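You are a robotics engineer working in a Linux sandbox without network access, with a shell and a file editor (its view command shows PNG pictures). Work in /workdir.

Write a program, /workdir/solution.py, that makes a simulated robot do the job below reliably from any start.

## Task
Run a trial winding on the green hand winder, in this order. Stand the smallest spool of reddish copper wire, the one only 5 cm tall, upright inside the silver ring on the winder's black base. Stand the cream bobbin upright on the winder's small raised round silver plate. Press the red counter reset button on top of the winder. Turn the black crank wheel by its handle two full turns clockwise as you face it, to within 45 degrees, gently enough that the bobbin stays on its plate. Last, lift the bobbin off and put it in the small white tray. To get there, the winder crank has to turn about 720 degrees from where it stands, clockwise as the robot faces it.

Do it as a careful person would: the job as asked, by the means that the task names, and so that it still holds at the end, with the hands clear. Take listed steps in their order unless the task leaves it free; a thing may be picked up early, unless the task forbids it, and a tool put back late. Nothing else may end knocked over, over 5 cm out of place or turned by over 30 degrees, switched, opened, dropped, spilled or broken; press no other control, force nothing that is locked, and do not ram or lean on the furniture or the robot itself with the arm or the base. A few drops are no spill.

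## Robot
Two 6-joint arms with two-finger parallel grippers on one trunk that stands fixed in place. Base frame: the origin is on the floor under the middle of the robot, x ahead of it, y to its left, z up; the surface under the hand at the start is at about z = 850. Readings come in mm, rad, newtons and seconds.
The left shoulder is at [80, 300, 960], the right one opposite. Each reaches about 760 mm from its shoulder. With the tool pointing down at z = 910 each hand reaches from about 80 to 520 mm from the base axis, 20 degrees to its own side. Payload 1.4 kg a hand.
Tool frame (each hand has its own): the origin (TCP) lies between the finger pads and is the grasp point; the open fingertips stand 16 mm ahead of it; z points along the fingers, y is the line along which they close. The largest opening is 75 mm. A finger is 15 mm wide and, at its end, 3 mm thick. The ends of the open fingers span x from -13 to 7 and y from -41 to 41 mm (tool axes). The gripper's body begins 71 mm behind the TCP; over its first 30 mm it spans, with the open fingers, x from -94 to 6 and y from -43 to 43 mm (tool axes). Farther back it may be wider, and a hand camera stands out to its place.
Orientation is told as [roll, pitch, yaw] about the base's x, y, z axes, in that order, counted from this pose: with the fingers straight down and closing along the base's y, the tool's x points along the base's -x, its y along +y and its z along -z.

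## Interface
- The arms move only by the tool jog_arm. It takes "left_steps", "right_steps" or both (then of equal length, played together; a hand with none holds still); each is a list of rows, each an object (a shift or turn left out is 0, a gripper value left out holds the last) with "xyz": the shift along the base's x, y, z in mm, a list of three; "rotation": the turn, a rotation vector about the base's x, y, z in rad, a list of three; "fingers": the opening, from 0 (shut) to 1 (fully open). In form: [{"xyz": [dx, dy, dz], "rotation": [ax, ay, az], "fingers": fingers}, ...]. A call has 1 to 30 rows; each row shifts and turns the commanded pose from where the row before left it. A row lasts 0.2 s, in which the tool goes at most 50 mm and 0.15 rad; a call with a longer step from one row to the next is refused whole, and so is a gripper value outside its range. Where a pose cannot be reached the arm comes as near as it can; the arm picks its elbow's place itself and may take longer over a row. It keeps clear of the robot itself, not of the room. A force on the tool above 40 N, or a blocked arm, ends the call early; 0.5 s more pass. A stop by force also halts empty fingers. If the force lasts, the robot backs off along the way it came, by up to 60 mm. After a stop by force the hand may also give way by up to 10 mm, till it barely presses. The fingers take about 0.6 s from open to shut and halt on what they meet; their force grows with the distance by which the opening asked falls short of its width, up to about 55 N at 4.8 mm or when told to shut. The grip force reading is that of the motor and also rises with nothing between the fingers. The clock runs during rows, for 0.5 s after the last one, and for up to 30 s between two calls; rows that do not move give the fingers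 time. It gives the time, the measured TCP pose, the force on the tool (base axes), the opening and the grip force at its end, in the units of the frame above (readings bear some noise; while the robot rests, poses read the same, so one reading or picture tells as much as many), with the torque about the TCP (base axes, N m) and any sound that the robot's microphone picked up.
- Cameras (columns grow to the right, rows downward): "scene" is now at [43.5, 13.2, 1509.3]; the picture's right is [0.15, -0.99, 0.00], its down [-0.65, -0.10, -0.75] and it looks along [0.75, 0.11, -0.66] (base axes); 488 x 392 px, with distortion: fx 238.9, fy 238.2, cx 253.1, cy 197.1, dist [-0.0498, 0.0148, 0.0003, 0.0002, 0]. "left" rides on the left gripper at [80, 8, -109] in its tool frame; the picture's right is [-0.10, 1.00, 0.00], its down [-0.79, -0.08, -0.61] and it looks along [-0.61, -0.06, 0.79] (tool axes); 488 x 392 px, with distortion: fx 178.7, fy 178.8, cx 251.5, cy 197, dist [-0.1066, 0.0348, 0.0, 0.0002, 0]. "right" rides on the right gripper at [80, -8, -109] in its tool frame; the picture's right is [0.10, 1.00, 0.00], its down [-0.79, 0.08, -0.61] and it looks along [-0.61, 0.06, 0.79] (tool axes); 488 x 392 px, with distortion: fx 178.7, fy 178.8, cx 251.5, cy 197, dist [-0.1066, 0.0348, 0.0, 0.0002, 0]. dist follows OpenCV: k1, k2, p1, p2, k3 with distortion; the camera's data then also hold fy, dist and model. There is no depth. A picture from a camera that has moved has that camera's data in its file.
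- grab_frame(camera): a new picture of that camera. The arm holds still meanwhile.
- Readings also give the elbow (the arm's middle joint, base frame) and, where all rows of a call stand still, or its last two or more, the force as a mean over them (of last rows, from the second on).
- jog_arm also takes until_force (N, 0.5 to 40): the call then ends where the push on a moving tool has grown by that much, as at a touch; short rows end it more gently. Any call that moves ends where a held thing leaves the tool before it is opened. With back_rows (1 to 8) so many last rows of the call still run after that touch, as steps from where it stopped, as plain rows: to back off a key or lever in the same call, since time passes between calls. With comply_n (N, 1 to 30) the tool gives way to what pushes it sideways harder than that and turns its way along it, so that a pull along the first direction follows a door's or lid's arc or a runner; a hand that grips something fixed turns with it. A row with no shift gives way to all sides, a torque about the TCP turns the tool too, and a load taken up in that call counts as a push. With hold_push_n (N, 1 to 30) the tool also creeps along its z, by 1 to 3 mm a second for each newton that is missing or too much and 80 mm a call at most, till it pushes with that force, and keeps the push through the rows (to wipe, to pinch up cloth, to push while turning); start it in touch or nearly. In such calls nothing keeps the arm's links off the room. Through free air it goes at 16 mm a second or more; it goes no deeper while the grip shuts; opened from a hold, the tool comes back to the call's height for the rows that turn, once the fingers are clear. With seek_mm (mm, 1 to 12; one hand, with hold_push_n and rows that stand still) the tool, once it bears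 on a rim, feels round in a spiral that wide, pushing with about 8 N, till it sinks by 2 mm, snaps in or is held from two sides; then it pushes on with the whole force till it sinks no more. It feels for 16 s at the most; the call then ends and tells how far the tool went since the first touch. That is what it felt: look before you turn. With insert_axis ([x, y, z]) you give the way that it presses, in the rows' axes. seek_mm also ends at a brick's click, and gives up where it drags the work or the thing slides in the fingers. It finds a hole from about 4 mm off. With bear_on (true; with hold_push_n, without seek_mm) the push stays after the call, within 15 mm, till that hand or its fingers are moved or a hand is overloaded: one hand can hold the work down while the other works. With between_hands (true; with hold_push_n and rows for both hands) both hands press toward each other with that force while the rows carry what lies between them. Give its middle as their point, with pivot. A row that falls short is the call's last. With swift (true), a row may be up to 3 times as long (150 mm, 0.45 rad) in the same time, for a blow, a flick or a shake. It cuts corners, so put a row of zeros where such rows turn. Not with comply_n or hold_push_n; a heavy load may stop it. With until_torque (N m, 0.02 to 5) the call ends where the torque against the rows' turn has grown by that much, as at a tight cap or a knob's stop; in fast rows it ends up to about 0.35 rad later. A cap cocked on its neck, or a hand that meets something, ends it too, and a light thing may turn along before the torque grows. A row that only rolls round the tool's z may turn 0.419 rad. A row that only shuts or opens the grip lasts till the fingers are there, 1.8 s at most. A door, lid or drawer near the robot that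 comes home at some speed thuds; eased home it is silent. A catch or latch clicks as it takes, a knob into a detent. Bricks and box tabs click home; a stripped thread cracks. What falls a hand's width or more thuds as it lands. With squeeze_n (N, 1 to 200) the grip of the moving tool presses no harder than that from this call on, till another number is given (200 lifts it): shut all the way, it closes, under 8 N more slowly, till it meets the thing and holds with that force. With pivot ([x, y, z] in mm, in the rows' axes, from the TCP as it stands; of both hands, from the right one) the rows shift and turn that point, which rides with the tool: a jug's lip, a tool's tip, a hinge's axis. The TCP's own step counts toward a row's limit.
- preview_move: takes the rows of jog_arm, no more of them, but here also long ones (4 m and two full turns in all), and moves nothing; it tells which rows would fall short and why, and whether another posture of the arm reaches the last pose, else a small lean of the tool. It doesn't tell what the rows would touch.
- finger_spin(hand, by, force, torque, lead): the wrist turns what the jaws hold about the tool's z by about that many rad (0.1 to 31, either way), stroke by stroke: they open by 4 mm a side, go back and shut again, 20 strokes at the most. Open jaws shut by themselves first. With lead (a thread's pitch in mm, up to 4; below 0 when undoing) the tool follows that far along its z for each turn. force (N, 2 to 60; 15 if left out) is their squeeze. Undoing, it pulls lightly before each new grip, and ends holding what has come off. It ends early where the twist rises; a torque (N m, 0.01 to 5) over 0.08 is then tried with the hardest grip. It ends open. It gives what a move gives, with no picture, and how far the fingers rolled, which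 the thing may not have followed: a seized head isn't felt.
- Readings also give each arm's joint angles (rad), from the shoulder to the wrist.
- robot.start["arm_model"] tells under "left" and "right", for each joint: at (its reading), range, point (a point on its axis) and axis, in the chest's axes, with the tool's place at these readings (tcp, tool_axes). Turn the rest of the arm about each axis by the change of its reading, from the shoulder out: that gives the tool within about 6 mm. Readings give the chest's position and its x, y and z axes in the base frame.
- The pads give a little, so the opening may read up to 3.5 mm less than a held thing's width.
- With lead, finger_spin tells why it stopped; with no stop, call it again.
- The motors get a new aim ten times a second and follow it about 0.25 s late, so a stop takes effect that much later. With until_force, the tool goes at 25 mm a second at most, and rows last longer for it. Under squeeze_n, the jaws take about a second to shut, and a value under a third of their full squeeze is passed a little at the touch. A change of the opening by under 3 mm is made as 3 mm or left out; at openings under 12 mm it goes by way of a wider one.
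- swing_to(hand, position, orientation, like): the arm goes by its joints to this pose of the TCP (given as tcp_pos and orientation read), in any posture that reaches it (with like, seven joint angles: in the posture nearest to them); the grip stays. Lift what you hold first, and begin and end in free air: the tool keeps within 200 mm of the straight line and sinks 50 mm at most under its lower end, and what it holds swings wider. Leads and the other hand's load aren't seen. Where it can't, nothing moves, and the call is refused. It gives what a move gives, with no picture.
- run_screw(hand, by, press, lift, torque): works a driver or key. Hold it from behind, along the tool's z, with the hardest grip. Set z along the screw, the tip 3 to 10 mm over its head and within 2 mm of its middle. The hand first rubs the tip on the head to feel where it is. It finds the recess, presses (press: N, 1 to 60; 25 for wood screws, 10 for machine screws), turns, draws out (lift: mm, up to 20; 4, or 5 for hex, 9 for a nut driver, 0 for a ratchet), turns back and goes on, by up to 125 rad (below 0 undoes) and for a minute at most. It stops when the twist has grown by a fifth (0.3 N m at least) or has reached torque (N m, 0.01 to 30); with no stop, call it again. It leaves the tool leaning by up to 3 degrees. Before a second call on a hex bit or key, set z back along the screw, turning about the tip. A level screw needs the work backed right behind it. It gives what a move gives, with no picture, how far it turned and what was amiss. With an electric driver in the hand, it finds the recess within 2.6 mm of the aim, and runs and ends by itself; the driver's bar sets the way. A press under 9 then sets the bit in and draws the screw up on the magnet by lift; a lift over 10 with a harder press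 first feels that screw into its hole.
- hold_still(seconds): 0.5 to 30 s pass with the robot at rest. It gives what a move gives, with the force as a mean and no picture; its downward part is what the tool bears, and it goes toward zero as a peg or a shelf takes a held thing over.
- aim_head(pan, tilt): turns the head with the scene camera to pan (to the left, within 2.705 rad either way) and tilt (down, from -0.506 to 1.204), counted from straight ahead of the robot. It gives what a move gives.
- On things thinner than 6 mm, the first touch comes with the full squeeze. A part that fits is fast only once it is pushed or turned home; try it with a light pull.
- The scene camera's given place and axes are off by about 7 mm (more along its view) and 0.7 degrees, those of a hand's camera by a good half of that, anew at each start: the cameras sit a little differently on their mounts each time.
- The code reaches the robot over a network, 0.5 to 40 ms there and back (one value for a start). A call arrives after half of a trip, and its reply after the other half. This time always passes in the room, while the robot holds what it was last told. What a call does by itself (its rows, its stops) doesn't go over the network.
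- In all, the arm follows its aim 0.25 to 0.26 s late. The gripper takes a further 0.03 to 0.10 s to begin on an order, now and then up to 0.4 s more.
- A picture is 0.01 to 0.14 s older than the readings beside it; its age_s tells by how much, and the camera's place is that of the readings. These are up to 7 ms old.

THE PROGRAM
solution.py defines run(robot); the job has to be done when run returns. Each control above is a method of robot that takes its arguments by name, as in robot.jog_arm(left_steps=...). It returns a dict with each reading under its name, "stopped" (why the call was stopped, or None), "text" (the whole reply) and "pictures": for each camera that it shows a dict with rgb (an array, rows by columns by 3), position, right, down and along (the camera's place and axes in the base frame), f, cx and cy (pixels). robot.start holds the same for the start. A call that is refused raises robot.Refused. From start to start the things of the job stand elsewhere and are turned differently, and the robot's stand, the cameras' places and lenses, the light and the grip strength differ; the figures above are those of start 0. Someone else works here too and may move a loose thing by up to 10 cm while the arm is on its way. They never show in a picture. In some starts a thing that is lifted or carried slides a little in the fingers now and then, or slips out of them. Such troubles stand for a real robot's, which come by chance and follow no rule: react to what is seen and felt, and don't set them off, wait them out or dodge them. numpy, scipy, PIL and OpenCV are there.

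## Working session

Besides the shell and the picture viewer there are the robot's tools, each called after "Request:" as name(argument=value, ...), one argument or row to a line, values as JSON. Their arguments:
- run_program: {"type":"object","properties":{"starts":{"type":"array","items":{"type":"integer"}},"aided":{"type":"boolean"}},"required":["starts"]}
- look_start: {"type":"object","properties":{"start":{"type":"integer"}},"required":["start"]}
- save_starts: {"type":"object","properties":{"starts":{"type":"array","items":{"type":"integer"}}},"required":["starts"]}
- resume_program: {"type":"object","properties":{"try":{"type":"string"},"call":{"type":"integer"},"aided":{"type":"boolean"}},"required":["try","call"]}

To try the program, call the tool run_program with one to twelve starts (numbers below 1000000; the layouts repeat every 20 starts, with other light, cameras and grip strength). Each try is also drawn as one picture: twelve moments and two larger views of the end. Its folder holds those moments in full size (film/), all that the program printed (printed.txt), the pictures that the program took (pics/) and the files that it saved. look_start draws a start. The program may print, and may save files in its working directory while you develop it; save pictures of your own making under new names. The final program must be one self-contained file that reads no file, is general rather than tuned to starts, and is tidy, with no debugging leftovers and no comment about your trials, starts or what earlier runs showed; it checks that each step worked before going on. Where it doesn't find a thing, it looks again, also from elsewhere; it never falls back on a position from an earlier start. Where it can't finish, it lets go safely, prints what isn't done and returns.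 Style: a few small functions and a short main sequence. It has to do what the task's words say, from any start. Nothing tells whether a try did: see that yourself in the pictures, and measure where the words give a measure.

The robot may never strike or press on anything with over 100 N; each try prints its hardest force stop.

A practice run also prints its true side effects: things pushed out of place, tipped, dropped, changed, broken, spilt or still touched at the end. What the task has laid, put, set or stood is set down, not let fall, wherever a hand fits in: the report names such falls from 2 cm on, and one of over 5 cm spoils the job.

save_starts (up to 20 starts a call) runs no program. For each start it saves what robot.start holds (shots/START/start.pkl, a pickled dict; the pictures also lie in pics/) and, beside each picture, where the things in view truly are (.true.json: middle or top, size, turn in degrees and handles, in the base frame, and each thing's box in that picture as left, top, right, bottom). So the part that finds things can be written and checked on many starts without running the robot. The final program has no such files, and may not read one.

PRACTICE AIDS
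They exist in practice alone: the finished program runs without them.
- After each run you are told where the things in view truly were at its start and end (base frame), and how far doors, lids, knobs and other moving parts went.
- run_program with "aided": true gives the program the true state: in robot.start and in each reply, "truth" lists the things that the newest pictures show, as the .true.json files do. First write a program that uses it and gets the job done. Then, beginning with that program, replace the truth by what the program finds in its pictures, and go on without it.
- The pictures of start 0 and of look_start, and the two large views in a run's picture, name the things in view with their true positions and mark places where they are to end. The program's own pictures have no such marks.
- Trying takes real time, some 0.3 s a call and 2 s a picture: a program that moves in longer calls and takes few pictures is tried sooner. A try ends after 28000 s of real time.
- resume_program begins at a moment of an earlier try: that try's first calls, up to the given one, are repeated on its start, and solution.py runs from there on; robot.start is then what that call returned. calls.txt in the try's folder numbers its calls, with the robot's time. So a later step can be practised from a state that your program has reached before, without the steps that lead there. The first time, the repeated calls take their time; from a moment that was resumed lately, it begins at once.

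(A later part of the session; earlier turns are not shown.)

```bash
cd /workdir; cat src/75_carry.py src/80_winder.py src/90_main.py
```

```text
# ---------------------------------------------------------------- carrying

SQUEEZE = {"spool": 30, "bobbin": 12}
SLACK = {"ring": 9, "plate": 1.5, "tray": 5, "bench": 9}    # mm by which a load may be off as it goes down


def seats(layout, name, where):
    """Spots for the middle of a thing's underside, the best first; on the bench, a free one in easy reach."""
    if where == "tray":
        return apply(layout["tray"], [TRAY_FLOOR * Z])
    if where == "plate":
        return apply(layout["winder"], [PLATE])
    if where == "ring":
        return apply(layout["winder"], RING + [(0, 0, 0), (-10, 0, 0), (-5, 11, 0), (-5, -11, 0)])
    spots = np.array([(x, y, BENCH) for x in (430, 470, 510) for y in range(-320, 161, 40)], float)
    room = np.min([part.distance(apply(inverse(frame), spots + 20 * Z))
                   for parts, frame in bodies(layout, but=[name, "bench"]) for part in parts], axis=0)
    return spots[[np.argmax(np.minimum(room, 110) - 0.1 * np.abs(spots[:, 1] + 60))]]


def is_seated(layout, name, where):
    if where == "tray":
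        return (np.abs(apply(inverse(layout["tray"]), middle(name, layout[name]))) < [50, 35, 45]).all()
    offset = middle(name, layout[name]) - seats(layout, name, where)[0] - HEIGHTS[name] / 2 * Z
    return lean(layout[name]) < 4 and np.linalg.norm(offset[:2]) < (22 if where == "ring" else 8) and abs(offset[2]) < 5


def choose_grasp(cell, name, where):
    """The better hand and its grasp, for the seat or else for a halt on the bench; easy ones come first."""
    goals = [where] if is_seated(cell.layout, name, "bench") else [where, "bench"]
    for bound, goal in itertools.product((50, 150), goals):
        best = None
        for arm in cell.arms:
            effort = 4 * (not arm.calibrated) + min(5 * arm.bumps, 15)
            cost, tool = plan_grasp(arm, cell.layout, name, seats(cell.layout, name, goal), bound - effort)
            if tool is not None:
                bound, best = cost + effort, (arm, tool)
        if best:
            return best
    raise Trouble(f"no hand can take the {name}")


def approach(cell, name, where):
    """Bring a hand near a thing, till all is seen to stay put; gives the arm and its grasp."""
    layout = cell.layout
    for _ in range(5):
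        if name in cell.unsure:
            cell.inspect(name)
        arm, tool = choose_grasp(cell, name, where)
        calibrated, before = arm.calibrated, dict(layout)
        cell.ready(arm)
        if calibrated:
            travel(arm, layout, way_out(tool)[-1])
            cell.glance()
            if all(layout[thing] is before[thing] for thing in before):
                return arm, tool
    raise Trouble(f"the things round the {name} don't stay put")


def pick(cell, name, where):
    """Take a thing by the rim of its upper flange and lift it; gives the arm that holds it."""
    arm, tool = approach(cell, name, where)
    for height in (22, 0, 0):
        shift = cell.see(arm, name)
        if np.linalg.norm(shift) > 20:
            raise Trouble(f"the {name} has moved")
        tool = pose(shift) @ tool
        arm.settle(above(tool, height), 2.5, 4)
    arm.grip(0, squeeze_n=SQUEEZE[name])
    if not 45 < arm.gap < 60:
        raise Trouble(f"the fingers missed the {name}")
    arm.load = name, standing(name, arm.tool, cell.layout.pop(name))
    tool = arm.tool
    arm.jog([arm.sag / 4] * 4)
    arm.settle(above(tool, 35), 15, 15, step=8)
    return arm


def bring(cell, arm, where):
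    """Carry the load till it hangs just over its seat, or over the bench if this hold can't reach that.

    Gives the seat, and the tool pose at which the load touches down on it.
    """
    layout, name, plan = cell.layout, arm.load[0], None
    cell.see_load(arm)
    for height in (35, 15, 12):
        if plan is None or abs(lean(arm.tool @ arm.load[1]) - plan[0]) > 8:
            _, plan = plan_set_down(arm, layout, name, arm.load[1], seats(layout, name, where), np.inf)
        if plan is None and where == "bench":
            raise Trouble(f"the {name} can't be set down from this hold")
        if plan is None:
            return bring(cell, arm, "bench")
        tool = above(set_down_pose(arm.load[1], seats(layout, name, where)[plan[1]], *plan[2:]), height)
        if height > 20:
            travel(arm, layout, tool)
            if where == "tray":
                cell.see(arm, "tray")
        else:
            arm.settle(tool, SLACK[where], 5 + 1.5 * SLACK[where])
        cell.see_load(arm)
    spot = seats(layout, name, where)[plan[1]]
    return spot, set_down_pose(arm.load[1], spot, *plan[2:])


def set_down(cell, arm, where):
    """Lower the load on its seat till it rests, let it go, draw the hand away and see how it stands."""
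    spot, tool = bring(cell, arm, where)
    name, free = arm.load[0], arm.lead
    for _ in range(3):
        arm.move(pose(-4 * Z) @ tool, step=3)
        if (arm.tool - tool)[2, 3] < 2:
            break
    arm.relax(free - arm.sag / 2)
    arm.grip(arm.gap + 9)
    arm.load, cell.layout[name] = None, pose(spot)
    arm.grip(FULL_GAP)
    arm.move(*way_out(arm.tool), step=8)
    cell.see(arm, name)


def deliver(cell, name, where):
    """See to it that a thing stands on its seat."""
    for moves_left in (3, 2, 1, 0):
        if name in cell.unsure:
            cell.inspect(name)
        if not cell.holder(name) and is_seated(cell.layout, name, where):
            cell.placed.add(name)
            return
        if moves_left:
            cell.placed.discard(name)
            set_down(cell, cell.holder(name) or pick(cell, name, where), where)
    raise Trouble(f"the {name} doesn't come to stand on the {where}")


# ---------------------------------------------------------------- button and crank

def plan_press(cell):
    """The arm and the pose, as steep as it can reach, at which its shut fingertips touch the button."""
    top = apply(cell.layout["winder"], BUTTON)
    for tilt, arm in itertools.product(range(45, 86, 5), cell.arms[::-1]):
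        for yaw in turns(arm, top, 16):
            tool = aimed(top, yaw, tilt) @ pose(-FINGERTIPS.mean(0))
            if feasible(arm, [tool, pose(30 * Z) @ tool], bodies(cell.layout, but=["button"]), 6, gap=0, spare=0.5):
                return arm, tool
    raise Trouble("no hand reaches the button")


def press_button(cell):
    """Push on the button with the shut fingertips, harder step by step, till it has clicked and is home."""
    arm, tool = plan_press(cell)
    cell.ready(arm)
    arm.grip(0, squeeze_n=20)
    travel(arm, cell.layout, pose(30 * Z) @ tool)
    for height in (12, 10):
        arm.look(cell.layout)
        arm.settle(pose(height * Z) @ tool, 1.5, 6)
    free, arm.clicked, beyond = arm.lead, False, 0
    for _ in range(17):
        beyond += arm.clicked
        stopped = arm.follow(between(arm.tool, pose(-16 * Z) @ tool, 4))
        arm.look(cell.layout)
        slid = np.linalg.norm((arm.tool - tool)[:3, 3] - 4 * tool[:3, 2]) > 10
        if stopped or slid or beyond == 3:
            break
    arm.relax(free)
    if arm.clicked:
        cell.done.add("press")
    arm.move(pose(30 * Z) @ tool, step=8)
    arm.grip(FULL_GAP)
    if "press" not in cell.done:
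        raise Trouble("the button didn't click")


STROKE = 60     # degrees that the crank turns in one hold, the hand rolling along with its fixed handle
GRIP_DEPTH = -83


def handle_point(layout, angle):
    """Where the handle is held when the crank stands angle degrees clockwise from three o'clock."""
    return apply(layout["winder"], HUB + apply(pose(turn=angle * X), (GRIP_DEPTH, -CRANK_RADIUS, 0)))


def crank_pose(layout, angle, roll, tilt):
    turn = pose(turn=turn_of(layout["winder"]))
    return pose(handle_point(layout, angle)) @ turn @ pose(turn=roll * X) @ aimed(-3 * Z, 0, tilt)


def set_crank(layout, angle):
    layout["handle"] = layout["winder"] @ pose(HUB) @ pose(turn=angle * X) @ pose(-HUB)


def nearest_angle(angle, near):
    return near + (angle - near + 180) % 360 - 180


def plan_crank(cell):
    """The arm, its tilt and its roll in mid stroke, with which it can follow the whole circle."""
    obstacles = bodies(cell.layout, but=["handle"])
    for margin, arm, tilt, roll in itertools.product((12, 5), cell.arms[::-1], (48, 44, 40, 52, 36), (0, -10, -20)):
        tools = [crank_pose(cell.layout, angle, arm.outward * roll + way * STROKE / 2, tilt)
                 for angle in range(0, 360, 30) for way in (-1, 0, 1)]
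        if feasible(arm, tools, obstacles, margin, gap=30):
            return arm, tilt, arm.outward * roll
    raise Trouble("no hand can follow the crank's handle round")


def read_crank(cell):
    """Measure the crank's angle, near the one counted, from beside the wheel."""
    arm, layout, doubt = cell.arms[0], cell.layout, 180 if cell.crank_end is None else 96
    hub, axis = apply(layout["winder"], HUB), layout["winder"][:3, 0]
    free = np.vstack([0.15 * np.r_[np.cross(hub, axis), axis], freedoms(hub, 1.5, 0)[:3]])
    cell.ready(arm)
    for spot in (((-60, -200, 160), 70, 62), ((-60, -260, 200), 65, 55), ((-90, -190, 190), 45, 55)):
        travel(arm, layout, layout["winder"] @ aimed(*spot))
        view, found = arm.look(layout), []
        for angle in cell.crank + np.arange(-doubt, doubt, 12):
            set_crank(layout, angle)
            motion, score, length = fit(view, bodies(layout, "handle"), bodies(layout, but=["handle"]) + arm.in_view(),
                                        free, reaches=(6, 4, 2, 1.5))
            found.append((score * min(1.0, length / 70), angle + turn_of(motion) @ axis))
        score, angle = max(found)
        rival = max(other for other, turn in found if abs(nearest_angle(turn, angle) - angle) > 40)
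        set_crank(layout, cell.crank)
        if score > max(SEEN, rival + 0.08):
            cell.crank = angle
            set_crank(layout, angle)
            return angle
    raise Trouble("can't see the crank's handle")


def stroke(cell, arm, goal, roll, tilt):
    """Take the handle, turn it to goal with the hand rolling along from roll, and let it go."""
    layout, free = cell.layout, arm.lead
    arm.grip(0, squeeze_n=35)
    if abs(arm.gap - 2 * HANDLE_RADIUS) > 4:
        raise Trouble("the fingers missed the crank's handle")
    tool = arm.tool
    first = min(cell.crank + np.arange(-30, 31), key=lambda guess: (
        ((handle_point(layout, guess) - tool[:3, 3]) @ tool[:3, 1] / 2) ** 2 + ((guess - cell.crank) / 6) ** 2))
    held, cell.crank = apply(inverse(tool), handle_point(layout, first)), first
    for _ in range(4):
        angles = np.linspace(cell.crank, goal, int(abs(goal - cell.crank) / 4) + 2)[1:]
        stopped = arm.follow([crank_pose(layout, angle, roll + np.clip(angle - first, -STROKE, STROKE), tilt)
                              for angle in angles])
        _, y, z = apply(inverse(layout["winder"]) @ arm.tool, held) - HUB
        cell.crank = nearest_angle(np.degrees(np.arctan2(-z, -y)), cell.crank)
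        if stopped or abs(goal - cell.crank) < 10:
            break
    set_crank(layout, cell.crank)
    slipped = arm.gap < 2 * HANDLE_RADIUS - 4
    arm.relax(free)
    arm.grip(42)
    if stopped or slipped or abs(goal - cell.crank) > 30:
        raise Trouble(stopped or "the crank didn't follow the hand")


def wind(cell, end):
    """Turn the crank to the angle end, stroke by stroke."""
    layout = cell.layout
    arm, tilt, roll = plan_crank(cell)
    cell.ready(arm)
    arm.grip(50)
    tool = crank_pose(layout, cell.crank, 0, tilt)
    travel(arm, layout, backed(tool, 50, 20))
    arm.look(layout)
    arm.settle(pose(20 * Z) @ tool, 3, 6)
    arm.look(layout)
    arm.move(tool, step=8)
    while abs(end - cell.crank) > 12:
        turn = (end - cell.crank) / np.ceil(abs(end - cell.crank) / (STROKE + 5))
        arm.settle(crank_pose(layout, cell.crank, roll - turn / 2, tilt), 3, 4, step=15)
        stroke(cell, arm, cell.crank + turn, roll - turn / 2, tilt)
    arm.move(crank_pose(layout, cell.crank, 0, tilt), step=15)
    arm.move(backed(arm.tool, 50, 20), step=10)
    arm.grip(FULL_GAP)


def check_bobbin(cell):
    """See from beside the wheel that the bobbin is still where it was stood."""
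    stood = cell.layout["bobbin"]
    if np.linalg.norm(cell.see(cell.arms[0], "bobbin")) > 16:
        raise Trouble("the bobbin has left its plate")
    cell.layout["bobbin"] = stood


def turn_crank(cell):
    """Two full turns from where the crank first stood; a later call goes on where this one was cut short."""
    angle = read_crank(cell)
    check_bobbin(cell)
    if cell.crank_end is None:
        cell.crank_end = angle + 720
    if abs(cell.crank_end - angle) > 20:
        wind(cell, cell.crank_end)
        if abs(cell.crank_end - read_crank(cell)) > 20:
            raise Trouble(f"the crank is {cell.crank_end - cell.crank:.0f} degrees short of two turns")
        check_bobbin(cell)


# ---------------------------------------------------------------- the job

ATTEMPTS = 12
STEPS = {"spool": "stand the spool in the ring", "plate": "stand the bobbin on the plate",
         "press": "press the reset button", "crank": "turn the crank twice", "tray": "put the bobbin in the tray"}


def free_hands(cell):
    """After a trouble: note a lost load, stop pushing, open a hand that holds none and draw it out of the work."""
    reply = cell.robot.hold_still(seconds=2)
    for arm in cell.arms:
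        arm.read(reply)
        if arm.load and arm.gap < EMPTY_GAP:
            name, grasp = arm.load
            arm.load, cell.layout[name] = None, resting(cell.layout, name, middle(name, arm.tool @ grasp), 0, False)
            cell.unsure.add(name)
        if arm.lead[2] < -15 and not is_parked(arm):
            arm.relax(np.zeros(6))
        if not arm.load and arm.gap < FULL_GAP - 3:
            arm.grip(FULL_GAP)
        if arm.calibrated and clearances(arm, [arm.tool], bodies(cell.layout), arm.gap, arm.load)[0] < 25:
            arm.move(arm.tool, *(tool for tool in way_out(arm.tool) if arm.nearest(tool) is not None), step=8)


def check_spool(cell):
    """Look at the spool once more, from in front of the ring."""
    arm, spot = cell.arms[0], apply(cell.layout["winder"], RING + [-80, 0, 120])
    cell.ready(arm)
    travel(arm, cell.layout, aimed(spot, arm.bearing(spot), 55))
    cell.see(arm, "spool")


def work(cell):
    """Do, in their order, the steps that are still open."""
    cell.survey()
    deliver(cell, "spool", "ring")
    cell.done.add("spool")
    if "crank" not in cell.done:
        deliver(cell, "bobbin", "plate")
        cell.done.add("plate")
        if "press" not in cell.done:
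            press_button(cell)
        turn_crank(cell)
        cell.done.add("crank")
    deliver(cell, "bobbin", "tray")
    cell.done.add("tray")
    check_spool(cell)
    deliver(cell, "spool", "ring")


def let_go(cell):
    """Put down what a hand still holds, and take the hands clear."""
    for arm in cell.arms:
        if arm.load:
            set_down(cell, arm, "bench")
        cell.park(arm)


def persist(cell, action, attempts):
    """Run an action till it ends without trouble; tells whether it did."""
    for attempt in range(attempts):
        try:
            if attempt:
                free_hands(cell)
            action(cell)
            return True
        except Exception as trouble:    # also a refused call: whatever it is, the hands must end safely
            print("Trouble:", trouble)
    return False


def run(robot):
    cell = Cell(robot)
    finished = persist(cell, work, ATTEMPTS)
    persist(cell, let_go, 3)
    if not finished:
        print("Not done:", "; ".join(text for step, text in STEPS.items() if step not in cell.done) or "the last check")
```

```bash
cd /workdir; cat src/20_models.py src/30_view.py src/40_find.py
```

```text
# ---------------------------------------------------------------- models

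COLOURS = {"wall": (195, 195, 195), "wood": (160, 118, 68), "green": (68, 82, 68),
           "black": (33, 33, 34), "floor": (85, 80, 78), "silver": (145, 145, 145), "cream": (245, 237, 213),
           "red": (110, 43, 36), "copper": (140, 62, 36), "white": (205, 205, 201), "shadow": (120, 120, 118),
           "hidden": (0, 0, 0)}
SIDE_LIGHT = 0.6    # the brightness of an upright face, as a share of a level one's
LIGHT_DOUBT = 0.3   # the share by which shadows and lamps may change a brightness


class Solid:
    """A convex, evenly coloured part, given by its corners."""

    def __init__(self, colour, corners):
        hull = ConvexHull(np.array(corners, float))
        self.colour = list(COLOURS).index(colour)
        self.planes, face = np.unique(hull.equations.round(6) + 0.0, axis=0, return_inverse=True)
        edges = [(np.delete(hull.simplices[i], k), (face[i], face[j]))
                 for i, row in enumerate(hull.neighbors) for k, j in enumerate(row)
                 if i < j and face[i] != face[j]]
        self.ends = hull.points[np.array([edge[0] for edge in edges])]
        self.faces = np.array([edge[1] for edge in edges])
        self.middle = hull.points.mean(0)

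    def outline(self, eye):
        """End points of the edges that bound the part as seen from eye."""
        facing = self.planes[:, :3] @ eye + self.planes[:, 3] > 0
        return self.ends[facing[self.faces[:, 0]] != facing[self.faces[:, 1]]]

    def depth(self, eye, rays):
        """How far each ray from eye goes till it meets the part, and the normal of the face that it meets."""
        slope = rays @ self.planes[:, :3].T
        reach = -(self.planes[:, :3] @ eye + self.planes[:, 3]) / np.where(slope == 0, 1e-12, slope)
        enter = np.where(slope < 0, reach, 0)
        face, enter = enter.argmax(1), enter.max(1)
        leave = np.where(slope >= 0, reach, np.inf).min(1)
        return np.where(enter < leave, enter, np.inf), self.planes[face, :3]

    def distance(self, points):
        """A lower bound of each point's distance from the part; below 0 inside."""
        return (points @ self.planes[:, :3].T + self.planes[:, 3]).max(-1)


def box(colour, xs, ys, zs, bevel=0.0):
    """A box; the bevel takes off its upright and upper edges."""
    corners = np.array(list(itertools.product(xs, ys, zs)), float)
    inward = bevel * np.sign(corners.mean(0) - corners)
    inward[:, 2] = np.minimum(inward[:, 2], 0)
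    return Solid(colour, np.vstack([corners + inward * (1 - axis) for axis in (X, Y, Z)]))


def rod(colour, start, end, radius, sides=32):
    axis = unit(np.subtract(end, start, dtype=float))
    across = unit(np.cross(axis, Y))
    angles = np.linspace(0, 2 * np.pi, sides, endpoint=False)[:, None]
    circle = radius * (np.cos(angles) * across + np.sin(angles) * np.cross(axis, across))
    return Solid(colour, np.vstack([circle + start, circle + end]))


def disc(colour, radius, low, high, at=(0, 0)):
    return rod(colour, (*at[:2], low), (*at[:2], high), radius)


def hoop(colour, radii, low, high, at):
    """A flat ring, as a list of convex pieces."""
    arc = np.arange(0, 37, 12)
    return [Solid(colour, [(at[0] + radius * np.cos(angle), at[1] + radius * np.sin(angle), z)
                           for radius in radii for z in (low, high) for angle in np.radians(first + arc)])
            for first in range(0, 360, 36)]


def walls(colour, inner, outer, height):
    """Four walls round the origin, given by their inner and outer corner."""
    (a, b), (c, d) = inner, outer
    return [box(colour, xs, ys, (0, height)) for side in (-1, 1)
            for xs, ys in (((a * side, c * side), (-d, d)), ((-c, c), (b * side, d * side)))]


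# The winder's frame lies on the bench under the middle of the housing's front, x to the back.
RING, PLATE, BUTTON = np.array([90, -335, 12.0]), np.array([80, -170, 62.0]), np.array([50, -55, 201.0])
HUB, CRANK_RADIUS, HANDLE_RADIUS = np.array([0, 0, 95.0]), 55.0, 9.0
WINDER = [box("black", (-9, 189), (-419, 99), (0, 12)),
          box("green", (0, 160), (-90, 90), (12, 190), bevel=12),
          box("green", (35, 127), (-220, -85), (12, 50), bevel=5),
          disc("silver", 38, 53.5, 62, PLATE), *hoop("silver", (34, 38), 62, 66, PLATE),
          disc("silver", 64, 23, 24, RING), disc("black", 55, 12, 24.1, RING),
          rod("black", HUB - 29.5 * X, HUB - 18 * X, 67),
          disc("hidden", 6, 12, 135, (150, -245))]
HANDLE = [rod("black", HUB - CRANK_RADIUS * Y - 94 * X, HUB - CRANK_RADIUS * Y - 29 * X, HANDLE_RADIUS, 16)]
BENCH_TOP = [box("wood", (-320, 435), (-1500, 620), (-30, 0)),
             box("floor", (-2000, 435), (-3000, 3000), (-BENCH - 10, -BENCH))]

# Loose things have their frame in the middle of their underside.
FLANGE_RADIUS, TRAY_FLOOR = 27.5, 8.0
HEIGHTS = {"tray": 35.0, "spool": 50.0, "bobbin": 44.0}
WEIGHTS = {"spool": 5.0, "bobbin": 0.0}     # N, as far as the arm feels them
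MODELS = {
    "winder": WINDER, "handle": HANDLE, "bench": BENCH_TOP, "button": [disc("red", 7.5, 185, 201, BUTTON)],
    "spool": [disc("black", 27.5, 0, 6), disc("red", 24, 6, 44), disc("black", 27.5, 44, 50)],
    "bobbin": [disc("cream", 27.5, 0, 4), disc("cream", 15, 4, 40), disc("cream", 27.5, 40, 44)],
    "tray": [box("white", (-56, 56), (-41, 41), (0, TRAY_FLOOR)), box("hidden", (-65, 65), (-50, 50), (0, 7.9)),
             *walls("shadow", (64.4, 49.4), (64.5, 49.5), 34.9), *walls("white", (64.5, 49.5), (71.5, 56.5), 35)]}
WOUND_BOBBIN = MODELS["bobbin"][::2] + [disc("copper", 17.3, 4, 40)]


def hand_model(gap):
    """What a hand hides of its own camera's picture, in the tool frame."""
    finger = [(-14, -2, 19), (11, -2, 19), (-14, 5, 19), (11, 5, 19), (17, -2, -75), (17, 30, -75),
              (17, 30, -55), (-90, -2, -75), (-90, 30, -75)]
    return ([box("hidden", (-97, 20), (-50, 50), (-200, -62))]
            + [Solid("hidden", (np.array(finger) + gap / 2 * Y) * [1, side, 1]) for side in (-1, 1)])


# ---------------------------------------------------------------- pictures

def features(rgb):
    """Brightness and two colour differences."""
    return np.asarray(rgb, np.float32) @ np.array([[1 / 3, 2, 1], [1 / 3, -2, 1], [1 / 3, 0, -2]], np.float32)


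def balanced(rgb):
    """The picture with its pale grey areas made neutral and of the wall's brightness."""
    rgb = rgb.astype(np.float32)
    high, low = rgb.max(2), rgb.min(2)
    pale = rgb[(low > 0.72 * high) & (high > 110) & (high < 252)]
    if len(pale) < 500:
        return rgb
    grey = np.median(pale, axis=0)
    gains = 1 + (grey.mean() / grey - 1) * np.clip((255 - low[..., None]) / 30, 0, 1)
    return rgb * gains.astype(np.float32) * np.float32(np.sqrt(COLOURS["wall"][0] / grey.mean()))


class View:
    """A picture with its camera."""

    def __init__(self, picture):
        self.rgb = balanced(picture["rgb"])
        self.image = cv2.GaussianBlur(features(self.rgb), (0, 0), 0.5)
        left, _, right = np.linalg.svd(np.array([picture[k] for k in ("right", "down", "along")]).T)
        self.pose = pose(picture["position"])
        self.pose[:3, :3] = left @ right
        self.focal = np.array([picture["f"], picture.get("fy", picture["f"])])
        self.centre = np.array([picture["cx"], picture["cy"]])
        self.dist = np.array(picture.get("dist", np.zeros(5)), float)
        self.shades, self.hiding = features(list(COLOURS.values())), []

    @property
    def eye(self):
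        return self.pose[:3, 3]

    def project(self, points):
        local = (points - self.eye) @ self.pose[:3, :3]
        flat = local[..., :2] / np.maximum(local[..., 2:], 1.0)
        square = np.minimum((flat ** 2).sum(-1, keepdims=True), 9.0)
        k1, k2, p1, p2, k3 = self.dist
        skew = np.array([p2, p1])
        gain = 1 + square * (k1 + square * (k2 + square * k3)) + 2 * (flat @ skew)[..., None]
        return (flat * gain + square * skew) * self.focal + self.centre

    def rays(self, pixels):
        flat = ((np.asarray(pixels, float) - self.centre) / self.focal).reshape(-1, 1, 2)
        flat = cv2.undistortPointsIter(flat, np.eye(3), self.dist, None, None, (3, 30, 1e-7))[:, 0]
        return unit(np.c_[flat, np.ones(len(flat))]) @ self.pose[:3, :3].T

    def at_height(self, pixels, height):
        rays = self.rays(pixels)
        return self.eye + rays * ((height - self.eye[2]) / np.minimum(rays[:, 2:], -1e-3))

    def shows(self, pixels, margin=3):
        return ((pixels > margin) & (pixels < np.array(self.rgb.shape[1::-1]) - 1 - margin)).all(-1)

    def sample(self, pixels):
        where = [pixels[..., 1], pixels[..., 0]]
        return np.stack([map_coordinates(self.image[..., c], where, order=1, mode="nearest")
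                         for c in range(3)], -1)

    def learn(self, scene):
        """Take the colours of the large surfaces from the picture, and light the small ones like the bench."""
        pixels = np.mgrid[4:self.rgb.shape[1]:10, 4:self.rgb.shape[0]:10].reshape(2, -1).T
        _, colours, light = cast(self.eye, self.rays(pixels), scene)
        seen = self.sample(pixels) / light
        large = {colour: np.median(seen[colours == colour], axis=0) for colour in range(4)
                 if (colours == colour).sum() > 25}
        self.shades *= np.clip(large.get(1, self.shades[1])[0] / self.shades[1, 0], 0.6, 1.3)
        for colour, shade in large.items():
            self.shades[colour] = (3 * shade + self.shades[colour]) / 4


def cast(eye, rays, bodies):
    """Distance, colour number and lighting of what each ray meets first; bodies are (parts, pose) pairs."""
    nearest, colour, light = np.full(len(rays), np.inf), np.zeros(len(rays), int), np.ones((len(rays), 3))
    for parts, frame in bodies:
        local_eye, local_rays = apply(inverse(frame), eye), rays @ frame[:3, :3]
        for part in parts:
            depth, normals = part.depth(local_eye, local_rays)
            met = depth < nearest
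            nearest[met], colour[met] = depth[met], part.colour
            light[met, 0] = SIDE_LIGHT + (1 - SIDE_LIGHT) * np.maximum(normals[met] @ frame[2, :3], 0)
    return nearest, colour, light


def outline(view, bodies, others, spacing=2.5):
    """The visible outlines of bodies.

    Gives points, outward steps of one pixel, and the change of colour inward with the doubt about its brightness.
    """
    ends, middles = [], []
    for parts, frame in bodies:
        for part in parts:
            ends.append(apply(frame, part.outline(apply(inverse(frame), view.eye))))
            middles.append(np.tile(apply(frame, part.middle), (len(ends[-1]), 1)))
    ends, middles = np.concatenate(ends), np.concatenate(middles)
    sights = unit(ends - view.eye)
    run = np.r_[0, np.cumsum(np.linalg.norm(sights[:, 0] - sights[:, 1], axis=1) * view.focal[0] + 1e-6)]
    edge, share = np.divmod(np.interp(np.arange(0.5, run[-1], spacing), run, np.arange(len(run))), 1)
    edge = edge.astype(int)
    along = ends[edge, 1] - ends[edge, 0]
    points = ends[edge, 0] + share[:, None] * along
    distance = np.linalg.norm(points - view.eye, axis=1)
    out = unit(np.cross(points - view.eye, along))
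    out *= (np.sign(((points - middles[edge]) * out).sum(1)) * distance / view.focal[0])[:, None]
    scene = bodies + others
    depth, inner, inner_light = cast(view.eye, unit(points - 0.2 * out - view.eye), scene)
    _, outer, outer_light = cast(view.eye, unit(points + 1.2 * out - view.eye), scene)
    hidden = list(COLOURS).index("hidden")
    keep = ((depth > distance - 6) & (inner != outer) & (inner != hidden) & (outer != hidden)
            & ((points - view.eye) @ view.pose[:3, 2] > 20) & view.shows(view.project(points)))
    inner, outer = (view.shades[inner] * inner_light)[keep], (view.shades[outer] * outer_light)[keep]
    return points[keep], out[keep], np.c_[inner - outer, LIGHT_DOUBT * np.maximum(inner, outer)[:, 0]]


def likeness(step, expected):
    """How well (0 to 1) a change of colour across an edge matches the expected one, and its size that way."""
    expected, doubt = expected[..., :3], expected[..., 3:] * X
    expected = expected + np.clip(step - expected, -doubt, doubt)
    size = np.linalg.norm(expected, axis=-1) + 1e-6
    along = (step * expected).sum(-1) / size
    aligned = np.clip(along / (np.linalg.norm(step, axis=-1) + 6), 0, 1)
    return aligned ** 2 * np.tanh(np.maximum(along, 0) / (0.3 * size + 8)), along


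def edge_offsets(view, pixels, normals, expected, reach):
    """For each outline point: how far along its normal the picture's edge lies, and how clear it is."""
    offsets = np.arange(-reach - 1, reach + 1.1, 0.5)
    profile = view.sample(pixels[:, None] + offsets[:, None] * normals[:, None])
    step = -5 * gaussian_filter1d(profile, 1.2, axis=1, order=1, mode="nearest")
    match, strength = likeness(step, expected[:, None])
    peak = (strength[:, 1:-1] >= strength[:, :-2]) & (strength[:, 1:-1] > strength[:, 2:])
    merit = peak * match[:, 1:-1] / (1 + (offsets[1:-1] / (reach + 1)) ** 2)
    rows, best = np.arange(len(pixels)), merit.argmax(1) + 1
    before, top, after = (strength[rows, best + k] for k in (-1, 0, 1))
    fine = np.clip(0.5 * (after - before) / np.maximum(2 * top - before - after, 1e-6), -0.5, 0.5)
    return offsets[best] + 0.5 * fine, merit[rows, best - 1]


def freedoms(centre, shift, turn):
    """Ways in which a body may be off, as twists of the likely size: shifts (mm), turns about centre (degrees)."""
    shifts = [np.r_[size * axis, 0, 0, 0] for size, axis in zip(np.broadcast_to(shift, 3), (X, Y, Z))]
    turns = [np.r_[np.cross(centre, size * axis), size * axis]
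             for size, axis in zip(np.radians(np.broadcast_to(turn, 3)), (X, Y, Z))]
    return np.array(shifts + turns)


def twisted(twist):
    """The rigid motion that a twist (shift of the origin, rotation vector in rad) generates."""
    shift, turn = twist[:3], twist[3:]
    return pose(shift + np.cross(turn, shift) / 2 + np.cross(turn, np.cross(turn, shift)) / 6, np.degrees(turn))


def best_shift(view, pixels, normals, expected, reach):
    """The shift of the whole outline in the picture, up to reach pixels, that fits best."""
    span = np.arange(-reach, reach + 1, 2.0)
    shifts = np.array([s for s in itertools.product(span, span) if np.hypot(*s) <= reach + 1])
    few = slice(None, None, 1 + len(pixels) // 150)
    spots = pixels[few] + shifts[:, None]
    step = view.sample(spots - 2 * normals[few]) - view.sample(spots + 2 * normals[few])
    merit = likeness(step, expected[few])[0].mean(1) * (1 - 0.15 * (shifts ** 2).sum(1) / reach ** 2)
    return shifts[merit.argmax()]


def fit(view, bodies, others, free, search=0, reaches=(7, 5, 4, 3, 2, 2, 1.5)):
    """Move bodies within the freedoms till their outlines lie on the picture's edges.

    Gives the motion, the share of the outline that was found (0 to 1) and its length in pixels.
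    """
    amounts, score, length = np.zeros(len(free)), 0.0, 0.0
    for reach in ((0,) if search else ()) + tuple(reaches):
        motion = twisted(amounts @ free)
        points, out, expected = outline(view, [(parts, motion @ frame) for parts, frame in bodies], others)
        if len(points) < 8:
            return np.eye(4), 0.0, 0.0
        pixels = view.project(points)
        along = unit(view.project(points + 0.2 * np.cross(unit(points - view.eye), out)) - pixels)
        normals = along[:, ::-1] * [1, -1]
        normals *= np.sign(((view.project(points + out) - pixels) * normals).sum(1))[:, None]
        if reach:
            offset, clear = edge_offsets(view, pixels, normals, expected, reach)
        else:
            offset, clear = normals @ best_shift(view, pixels, normals, expected, search), np.ones(len(pixels))
        slope = np.array([((view.project(points + 0.01 * (way[:3] + np.cross(way[3:], points))) - pixels)
                           * normals).sum(1) * 100 for way in free]).T
        change, tolerance = np.zeros(len(free)), 0.35 * (reach or search)
        for _ in range(4):
            weight = clear / (1 + ((offset - slope @ change) / tolerance) ** 2) / (4 * tolerance ** 2)
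            change = np.linalg.solve(slope.T * weight @ slope + np.eye(len(free)), slope.T * weight @ offset - amounts)
        amounts += change
        score = float(np.mean(clear * np.exp(-0.5 * (offset - slope @ change) ** 2)))
        length = 2.5 * len(points)
    return twisted(amounts @ free), score, length


# ---------------------------------------------------------------- finding things

def bodies(layout, *names, but=()):
    """(parts, pose) of the named things of the layout, or of all but some."""
    return [(MODELS[name], layout[name]) for name in names or layout if name not in but]


def flat(frame, height):
    """The upright pose at this height that is nearest to frame."""
    return pose((*frame[:2, 3], height), heading(frame[:, 0]) * Z)


def patches(view, colour, height, radii):
    """Places, taken at this height, of the patches of a colour whose half width lies within radii."""
    red, green, blue = np.moveaxis(cv2.GaussianBlur(view.rgb, (0, 0), 0.7), 2, 0)
    high, low = np.maximum(red, np.maximum(green, blue)), np.minimum(red, np.minimum(green, blue))
    mask = {"green": (green > 1.06 * red + 1) & (green > 1.05 * blue + 1) & (green > 25) & (green < 190),
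            "red": red > 1.25 * (green + blue) + 15,
            "pale": (low > 0.77 * high) & (high > 90)}[colour]
    inside = cv2.GaussianBlur(cv2.distanceTransform(mask.astype(np.uint8), cv2.DIST_L2, 5), (0, 0), 1.0)
    rows, columns = np.nonzero((inside > 0.8) & (inside == cv2.dilate(inside, np.ones((9, 9)))))
    if not len(rows):
        return []
    places = view.at_height(np.c_[columns, rows], height)
    radius = inside[rows, columns] * np.linalg.norm(places - view.eye, axis=1) / view.focal[0]
    keep = (radius > radii[0]) & (radius < radii[1]) & (np.abs(places[:, :2] - [520, 0]) < [280, 700]).all(1)
    return places[keep][np.argsort(-radius[keep])][:14]


def find_winder(view):
    """The winder's pose from a head picture, or None."""
    best, best_score = None, 0.33
    for place, yaw in itertools.product(patches(view, "green", BENCH + 185, (20, 120))[:4], (0, -15, 15)):
        frame = pose((*place[:2], BENCH), yaw * Z) @ pose((-70, 0, 0))
        for search in (16, 6):
            motion, score, _ = fit(view, [(WINDER, frame)], [(BENCH_TOP, frame)],
                                   freedoms(frame[:3, 3], (25, 25, 6), (1, 1, 8)), search)
            frame = flat(motion @ frame, BENCH)
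        if score > best_score:
            best, best_score = frame, score
        if best_score > 0.5:
            break
    return best


def rest_height(layout, place, name):
    """The height of what lies under this place."""
    winder, tray = apply(inverse(layout["winder"]), place), layout.get("tray")
    if name == "tray":
        return BENCH
    if tray is not None and (np.abs(apply(inverse(tray), place)[:2]) < [63, 48]).all():
        return BENCH + TRAY_FLOOR
    if np.linalg.norm((winder - PLATE)[:2]) < 30:
        return BENCH + PLATE[2]
    if np.linalg.norm((winder - RING)[:2]) < 55:
        return BENCH + RING[2]
    return 2000 - cast(np.r_[place[:2], 2000], -Z[None], [(WINDER[:3], layout["winder"])])[0].clip(0, 2000 - BENCH)[0]


def middle(name, frame):
    return apply(frame, HEIGHTS[name] / 2 * Z)


def lean(frame):
    """Degrees between a thing's axis and the vertical."""
    return np.degrees(np.arccos(min(abs(frame[2, 2]), 1.0)))


def refit(view, layout, name, frame, others, shift, turn, search):
    """Pose, score and outline length of a loose thing, fitted from a guess."""
    others, free = bodies(layout, but=[name]) + others, freedoms(middle(name, frame), shift, turn)
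    motion, score, length = fit(view, [(MODELS[name], frame)], others, free, search)
    if name == "bobbin":
        wound = fit(view, [(WOUND_BOBBIN, frame)], others, free, search)
        if wound[1] > 0.77 * score:     # the bare core's edges also match copper, but not the other way round
            motion, score, length = wound
    return motion @ frame, score, length


def resting(layout, name, place, yaw, lying):
    """The pose of a thing that stands, or lies on its side, with its middle over place."""
    frame = pose((*place[:2], rest_height(layout, place, name)), yaw * Z)
    return frame @ pose((-HEIGHTS[name] / 2, 0, FLANGE_RADIUS), 90 * Y) if lying else frame


def guesses(view, layout, name):
    """Poses in which the thing might stand, from the patches of its colour."""
    colour, level, radii = {"spool": ("red", 25, (3, 26)), "bobbin": ("pale", 40, (7, 34)),
                            "tray": ("pale", 15, (22, 75))}[name]
    for place in patches(view, colour, BENCH + level, radii):
        for _ in range(2):
            place = view.at_height(view.project(place[None]), rest_height(layout, place, name) + level)[0]
        if name == "spool":
            place = place + 15 * unit((place - view.eye) * [1, 1, 0])
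        for yaw in range(0, 180, 30) if name == "tray" else (0,):
            yield resting(layout, name, place, yaw, False)


def openness(view, layout, frame):
    """How much (0 to 1) of the bench round a spool shows; little, where it is only part of a larger, dark thing."""
    angles, wood = np.linspace(0, 2 * np.pi, 36, endpoint=False), list(COLOURS).index("wood")
    around = middle("spool", frame) + 48 * np.c_[np.cos(angles), np.sin(angles)] @ view.pose[:3, :2].T
    colours = cast(view.eye, unit(around - view.eye), bodies(layout, but=["spool"]) + view.hiding)[1]
    dark = view.sample(view.project(around))[:, 0] < 0.45 * view.shades[wood, 0]
    return 1 - np.mean(dark & (colours == wood))


def confirm(view, layout, name, frame):
    """The pose near frame in which a loose thing may rest, and how well it shows there."""
    centre, lying = middle(name, frame), lean(frame) > 45
    frame = resting(layout, name, centre, heading(frame[:, 2 if lying else 0]), lying)
    size = view.focal[0] / np.linalg.norm(centre - view.eye)
    frame, score, length = refit(view, layout, name, frame, view.hiding, (15, 15, 1),
                                 (0.3, 0.3, 15 if lying or name == "tray" else 0), min(round(22 * size), 30))
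    score *= min(1.0, length / (size * (620 if name == "tray" else 130)))
    return frame, score * openness(view, layout, frame) ** 1.5 if name == "spool" else score


def find(view, layout, name, within):
    """The best pose of a loose thing, standing or lying, within a distance of where it was, and its score."""
    frames, known = list(guesses(view, layout, name)), layout.get(name)
    if known is not None:
        known = resting(layout, name, middle(name, known), heading(known[:, 0]), False)
        frames = [known] + [frame for frame in frames if np.linalg.norm((frame - known)[:2, 3]) < within]
    found = sorted((confirm(view, layout, name, frame) for frame in frames), key=lambda pair: -pair[1])
    for (frame, _), yaw in itertools.product(found[:2 * (name != "tray")], range(0, 180, 30)):
        frame, score = confirm(view, layout, name, resting(layout, name, middle(name, frame), yaw, True))
        found.append((frame, 0.92 * score))
    return max(found, key=lambda pair: pair[1], default=(None, 0.0))


def in_sight(view, layout, name):
    """Whether the arms leave most of a thing free to be seen."""
    corners = np.concatenate([apply(layout[name], part.ends[:, 0]) for part in MODELS[name]])
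    return np.isinf(cast(view.eye, unit(corners - view.eye), view.hiding)[0]).mean() > 0.7
```

```bash
cd /workdir; cat dev/dbg.py; ls runs/033_start58; grep -n "REACH" runs/03[23]_*/log.txt | cut -c1-420 | head -30
```

```text
import pickle, os, time
np.set_printoptions(precision=1,suppress=True,linewidth=200)
DBG={'n':0,'truth':{},'t':0,'moves':0}
NAMES={'spool':'copper wire spool','bobbin':'coil bobbin','tray':'counting tray','crank':'winder crank','spindle':'winding spindle','button':'counter reset button'}
def _truth(rep):
    if 'time_s' in rep: DBG['t']=rep['time_s']
    for t in rep.get('truth') or []:
        if t['name']=='copper wire spool' and t['size'][2]>70: continue
        DBG['truth'][t['name']]=dict(t,n=DBG['n'])
def tr(name):
    t=DBG['truth'].get(NAMES[name])
    return t and {k:t[k] for k in('centre','tilt','now','n') if k in t}
class Spy:
    def __init__(s,r): s.r=r; s.start=r.start; s.Refused=r.Refused; _truth(r.start)
    def __getattr__(s,k):
        f=getattr(s.r,k)
        def g(**kw):
            rep=f(**kw); DBG['n']+=1; _truth(rep); DBG['rep']=rep
            if k=='grab_frame': DBG['pic']=rep['pictures'][kw['camera']]
            if rep.get('stopped'): say('STOP',rep['stopped'][:170])
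            for line in rep.get('text','').split('\n'):
                if 'reach' in line or 'short' in line: say('REACH',line[:200])
                if any(w in line.lower() for w in('sound','heard','click','thud')): say('SOUND',line[:200],repr(rep.get('heard')))
            return rep
        return g
def yt(T):
    y=T[:3,1]; yaw=np.degrees(np.arctan2(-y[0],y[1])); d=np.array([np.cos(np.radians(yaw)),np.sin(np.radians(yaw)),0])
    return np.array([yaw,np.degrees(np.arctan2(T[:3,2]@d,-T[2,2])),np.degrees(np.arcsin(y[2]))])
_LOG=open('log.txt','a')
def say(*a): print('[%d %.0fs]'%(DBG['n'],DBG['t']),*a,file=_LOG,flush=True)
def rel(name,frame):
    "estimate minus truth, in the winder's frame"
    t=tr(name); c=DBG['truth'].get('winder crank')
    if not t or not c: return ''
    return 'err %s tilt %s (n%d)'%(apply(inverse(DBG['cell'].layout['winder']),middle(name,frame))-(np.array(t['centre'])-[*c['pivot'][:2],850]),t.get('tilt'),t['n'])
def report():
    L=DBG['cell'].layout
    for n in HEIGHTS:
        if n in L: say('   *',n,middle(n,L[n]),'lean %.0f'%lean(L[n]),rel(n,L[n]))
_read=Arm.read
def read(self,reply):
    self.force=np.array(reply[self.side+'_force']); return _read(self,reply)
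Arm.read=read
_look=Arm.look
def look(self,layout,*a,**k):
    before=self.tool; v=_look(self,layout,*a,**k); e=difference(self.tool,before)
    say('look',self.side,'%.2f'%v.score,'tool',self.tool[:3,3],yt(self.tool),'corr',e[:3],np.degrees(e[3:]),'el %.2f'%self.joints[2])
    pickle.dump(dict(pic=DBG['pic'],pose=v.pose,before=before,tool=self.tool,mount=self.mount,layout=dict(layout),gap=self.gap,load=self.load,side=self.side,truth=dict(DBG['truth'])),open('look%03d.pkl'%DBG['n'],'wb'))
    return v
Arm.look=look
_mount=Arm.check_mount
def check_mount(self):
    m=self.mount; r=_mount(self); say('mount',self.side,r,(inverse(self.reading)@View(DBG['pic']).pose-self.mount)[:3,3]*-1); return r
Arm.check_mount=check_mount
_move=Arm.move
def move(self,*t,**k):
    _move(self,*t,**k)
    if DBG.get('moves',1): say('  move',self.side,t[-1][:3,3],'err',(self.tool-t[-1])[:3,3],'F',self.force,'el %.2f'%self.joints[2])
Arm.move=move
_settle=Arm.settle
def settle(self,target,across,up,step=6):
    n=DBG['n']
    try: _settle(self,target,across,up,step)
    finally:
        if DBG['n']-n>=4: say('   settle',DBG['n']-n,across,up,(self.tool-target)[:3,3],np.degrees(difference(self.tool,target)[3:]))
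Arm.settle=settle
_plan_way=plan_way
def plan_way(*a):
    t=time.process_time(); r=_plan_way(*a); t=time.process_time()-t
    if t>1.5: say('   plan_way %.1fs'%t)
    return r
_refit=refit
def refit(view,layout,name,*a):
    r=_refit(view,layout,name,*a)
    if a[2]!=(15,15,1): DBG['fit']=r
    return r
_find=find
def find(view,layout,name,within):
    r=_find(view,layout,name,within); say('   find',name,'%.2f'%r[1],r[0] is not None and 'lean %.0f'%lean(r[0])); return r
def _wrap(cls,name,after):
    old=getattr(cls,name)
    def new(self,*a,**k):
        r=None
        try:
            r=old(self,*a,**k); return r
        finally: after(self,r,*a)
    setattr(cls,name,new)
_wrap(Cell,'see',lambda c,r,arm,n:say('   see',n,'%.2f %d'%DBG['fit'][1:],'shift',r,'lean %.1f'%lean(DBG['fit'][0]),rel(n,DBG['fit'][0])))
_wrap(Cell,'see_load',lambda c,r,arm:say('   load',arm.load[0],'%.2f %d'%DBG['fit'][1:],'gap',arm.gap,'top in tool',apply(arm.load[1],(HEIGHTS[arm.load[0]]-2.5)*Z),'lean %.1f'%lean(arm.tool@arm.load[1]),rel(arm.load[0],arm.tool@arm.load[1])))
_wrap(Cell,'locate',lambda c,r,v,n,*w:say('   locate',n,r,*((middle(n,c.layout[n]),'lean %.0f'%lean(c.layout[n]),rel(n,c.layout[n])) if r else ())))
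_wrap(Cell,'inspect',lambda c,r,n:say('   inspect',n,n in c.unsure,middle(n,c.layout[n]),'lean %.0f'%lean(c.layout[n]),'head %.0f'%heading(c.layout[n][:,2]),rel(n,c.layout[n])))
def _head(c,v,gaze):
    say('head',gaze,v is not None)
    pickle.dump(dict(pic=DBG['pic'],pose=v and v.pose,layout=dict(c.layout),arms=[(a.joints,a.bias,a.offset,a.gap,a.load) for a in c.arms],truth=dict(DBG['truth'])),open('head%03d.pkl'%DBG['n'],'wb'))
_wrap(Cell,'head_view',_head)
_stroke=stroke
def stroke(cell,arm,goal,*a):
    angle=cell.crank; _stroke(cell,arm,goal,*a); say('   stroke %.0f -> %.0f: %.0f'%(angle,goal,cell.crank),arm.force)
def true_layout():
    T=DBG['truth']; f=lambda t:pose((*t['centre'][:2],850),(0,0,t['yaw'])); W=pose((*T['winder crank']['pivot'][:2],850))
    return dict(winder=W,handle=W,bench=W,button=W,bobbin=f(T['coil bobbin']),spool=f(T['copper wire spool']),tray=f(T['counting tray']))

def _step(name):
    old=globals()[name]
    def new(cell,*a):
        say('==',name,*[x.side if isinstance(x,Arm) else x for x in a]); r=old(cell,*a)
        if name=='read_crank': say('   crank %.1f'%r,tr('crank'))
        return r
    globals()[name]=new
for _n in('deliver','pick','set_down','press_button','read_crank','wind','check_spool','free_hands','let_go'): _step(_n)
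_print=print
def say(*a): _print('[%d %.0fs]'%(DBG['n'],DBG['t']),*a,file=_LOG,flush=True)
def print(*a): say('!!',*a); _print(*a)
_init=Cell.__init__
def _cinit(self,robot): DBG['cell']=self; _init(self,robot)
Cell.__init__=_cinit
_run=run
def run(robot): _run(Spy(robot))
calls.txt
film
film.png
head005.pkl
head018.pkl
log.txt
look012.pkl
look014.pkl
look020.pkl
look023.pkl
look026.pkl
look031.pkl
look034.pkl
look037.pkl
look039.pkl
look046.pkl
pics
printed.txt
solution.py
runs/032_start118/log.txt:146:[199 363s] REACH right hand out of reach, approached as far as the arm can: row 1 (row 1: the arm can't take that pose from this posture; short by 0.0 mm and 0.052 rad)
runs/032_start58/log.txt:31:[44 88s] REACH right hand out of reach, approached as far as the arm can: row 1 (row 1: the arm is stretched; short by 0.0 mm and 0.07 rad)
runs/032_start58/log.txt:32:[46 89s] REACH right hand out of reach, approached as far as the arm can: row 1 (row 1: the arm is stretched; short by 17.0 mm and 0.0 rad)
runs/032_start78/log.txt:122:[166 318s] REACH right hand out of reach, approached as far as the arm can: row 1 (row 1: the arm can't take that pose from this posture; short by 0.0 mm and 0.052 rad)
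runs/033_start58/log.txt:36:[42 124s] REACH right hand out of reach, approached as far as the arm can: row 1 (row 1: the arm is stretched; short by 0.0 mm and 0.07 rad)
runs/033_start78/log.txt:54:[58 178s] REACH right hand out of reach, approached as far as the arm can: row 1 (row 1: the arm is stretched; short by 0.0 mm and 0.052 rad)
```

```bash
cd /workdir; tail -40 runs/033_start58/log.txt | cut -c1-330; cat dev/sp.py
```

```text
[5 11s] head (-0.1, 0.85) True
[5 11s]    find tray 0.68 lean 0
[5 11s]    locate tray True [ 528.7 -223.3  867.6] lean 0 err [-1.8 -0.6  0.6] tilt 0 (n5)
[5 11s]    find spool 0.65 lean 0
[5 11s]    locate spool True [ 514.7 -368.1  875. ] lean 0 err [-0.9 -0.4  0. ] tilt 0 (n5)
[5 11s]    find bobbin 0.65 lean 90
[5 11s]    locate bobbin True [599.2 -93.7 877.5] lean 90 err [-5.2 -0.   5.5] tilt 0 (n5)
[5 11s] == deliver spool ring
[5 11s] == pick spool ring
[9 50s] mount right True [-2.7  3.7  3.1]
[12 52s] look right 0.37 tool [ 452.5  -73.7 1092.4] [25.3 62.   1.5] corr [-4.5  7.4 17.2] [ 3.2 -2.5  0.1] el 1.75
[14 54s] look right 0.51 tool [ 451.3  -72.3 1091.2] [25.2 62.2  1.2] corr [-1.2  1.4 -1.2] [-0.2 -0.3 -0.1] el 1.75
[18 90s] head (-0.1, 0.85) True
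[18 90s]    locate tray True [ 528.7 -223.3  867.6] lean 0 err [-1.8 -0.6  0.6] tilt 0 (n18)
[18 90s]    locate bobbin True [599.2 -93.7 877.5] lean 90 err [-5.2 -0.   5.5] tilt 0 (n18)
[20 92s] look right 0.56 tool [ 477.3 -358.8  946.1] [-9.3 46.1  0.4] corr [2.8 4.2 2.2] [ 0.3 -0.3 -0.5] el 2.02
[20 92s]    see spool 0.63 290 shift [ 4.9 -0.8  0.3] lean 0.5 err [ 4.  -1.2  0.4] tilt 0 (n20)
[23 95s] look right 0.49 tool [ 508.8 -366.3  910.1] [-8.7 46.   0.3] corr [-3.1 -0.3 -0.8] [ 0.  -0.1 -0.2] el 1.96
[23 95s]    see spool 0.62 412 shift [-2.7  0.1 -0.6] lean 0.4 err [ 1.3 -1.1 -0.2] tilt 0 (n23)
[26 98s] look right 0.00 tool [ 512.  -368.8  885.8] [-8.3 46.   0.2] corr [ 0.3 -0.1 -0.5] [-0.  0. -0.] el 1.99
[26 98s]    see spool 0.54 290 shift [-0.  -0.1 -0.2] lean 0.2 err [ 1.3 -1.2 -0.4] tilt 0 (n26)
[29 102s] == set_down right ring
[31 103s] look right 0.52 tool [ 502.1 -366.6  923. ] [-8.6 45.8  0.1] corr [-1.3  0.9 -0.1] [ 0.   0.1 -0.2] el 1.95
[31 103s]    load spool 0.58 322 gap 55.5 top in tool [-12.3   0.2  -3.2] lean 0.5 err [ 1.5 -0.5 -0.5] tilt 0 (n31)
[32 115s]       jog 30 tool [ 717.8 -203.5  953.7] lead [12.9  5.5 35.4] [ 0.3 -6.7  1.4] sag [13.6  2.3 46.8] el 0.84 cmd [ 0.2 -1.  -1.6 -3.9 -1.1 -0.6] F [-1.2 -1.  -2.2]
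[34 116s] look right 0.44 tool [ 718.1 -210.6  948.5] [32.4 65.1 -0.5] corr [ 0.4 -7.1 -5.2] [-0.2  0.3 -0.5] el 0.84
[34 116s]    load spool 0.71 240 gap 55.5 top in tool [-12.6   0.1  -2.5] lean 18.4 err [2.2 1.3 0.6] tilt 19 (n34)
[35 118s]       jog 6 tool [ 727.3 -197.9  907.7] lead [16.2  5.2 38.2] [ 0.7 -7.   0.8] sag [15.2  2.8 46.4] el 0.74 cmd [ 0.2 -0.8 -2.3 -4.  -0.7 -0. ] F [-12.4  -1.1  -3.7]
[37 119s] look right 0.29 tool [ 727.3 -196.6  907.4] [33.5 63.5  0.1] corr [-0.   1.4 -0.3] [-0.1 -0.1 -0.1] el 0.74
[37 119s]    load spool 0.57 132 gap 55.5 top in tool [-13.3  -0.2  -1.2] lean 16.3 err [4.2 2.9 0.2] tilt 17 (n37)
[39 120s] look right 0.30 tool [ 727.3 -196.4  907.4] [33.5 63.5  0.1] corr [ 0.1  0.2 -0. ] [-0.  0.  0.] el 0.74
[39 120s]    load spool 0.55 140 gap 55.5 top in tool [-13.2  -0.2  -1.4] lean 16.3 err [4.1 3.1 0.2] tilt 17 (n39)
[39 120s]    bring ring [ -5. -11.   0.] [ 726.  -198.3  903. ] [33.4 64.2  0. ]
[40 122s]       jog 3 tool [ 728.3 -198.   904. ] lead [12.8  1.4 41.1] [ 0.9 -6.6  0.8] sag [15.6  2.7 47.2] el 0.81 cmd [-0.2 -2.  -0.8 -3.9 -1.2  0.1] F [16.5  1.6 -3.3]
[41 123s]       jog 2 tool [ 728.6 -196.4  901.9] lead [ 8.1  2.1 16.4] [ 0.1 -3.4  0.4] sag [15.6  2.7 47.2] el 0.80 cmd [ 0.1 -0.5 -0.5 -2.4 -0.2 -0.2] F [-15.1  -0.2  -3. ]
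[42 124s] REACH right hand out of reach, approached as far as the arm can: row 1 (row 1: the arm is stretched; short by 0.0 mm and 0.07 rad)
[44 128s]       jog 11 tool [ 699.6 -217.   966.2] lead [-1.4 -2.   6.7] [ 0.3 -4.   0.7] sag [-0.  0.  0.] el 0.94 cmd [-0.4 -3.4  7.4 -7.8 -1.1 -0.4] F [11.5  0.5  0.1]
[46 129s] look right 0.50 tool [ 700.6 -213.9  968. ] [33.1 64.4 -0.2] corr [1.  3.1 1.8] [ 0.1 -0.1  0.1] el 0.94
[46 129s]    see spool 0.49 155 shift [ 3.4  5.4 -0.1] lean 2.7 err [ 7.4  3.4 -0.1] tilt 0 (n46)
[46 129s] == let_go
_jog=Arm.jog
def jog(self,steps,**k):
    r=_jog(self,steps,**k)
    if self.reading[0,3]>680:
        j=self.invert(self.command,self.joints.copy())
        say('      jog',len(steps),'tool',self.tool[:3,3],'lead',self.lead[:3],np.degrees(self.lead[3:]),'sag',self.sag[:3],'el %.2f'%self.joints[2],'cmd',None if j is None else np.degrees(j-self.joints),'F',self.force)
    return r
Arm.jog=jog
_psd=bring
def bring(cell,arm,where):
    r=_psd(cell,arm,where); say('   bring',where,r[0]-seats(cell.layout,arm.load[0],where)[0],r[1][:3,3],yt(r[1])); return r
def work(cell):
    cell.survey(); deliver(cell,'spool','ring')
```

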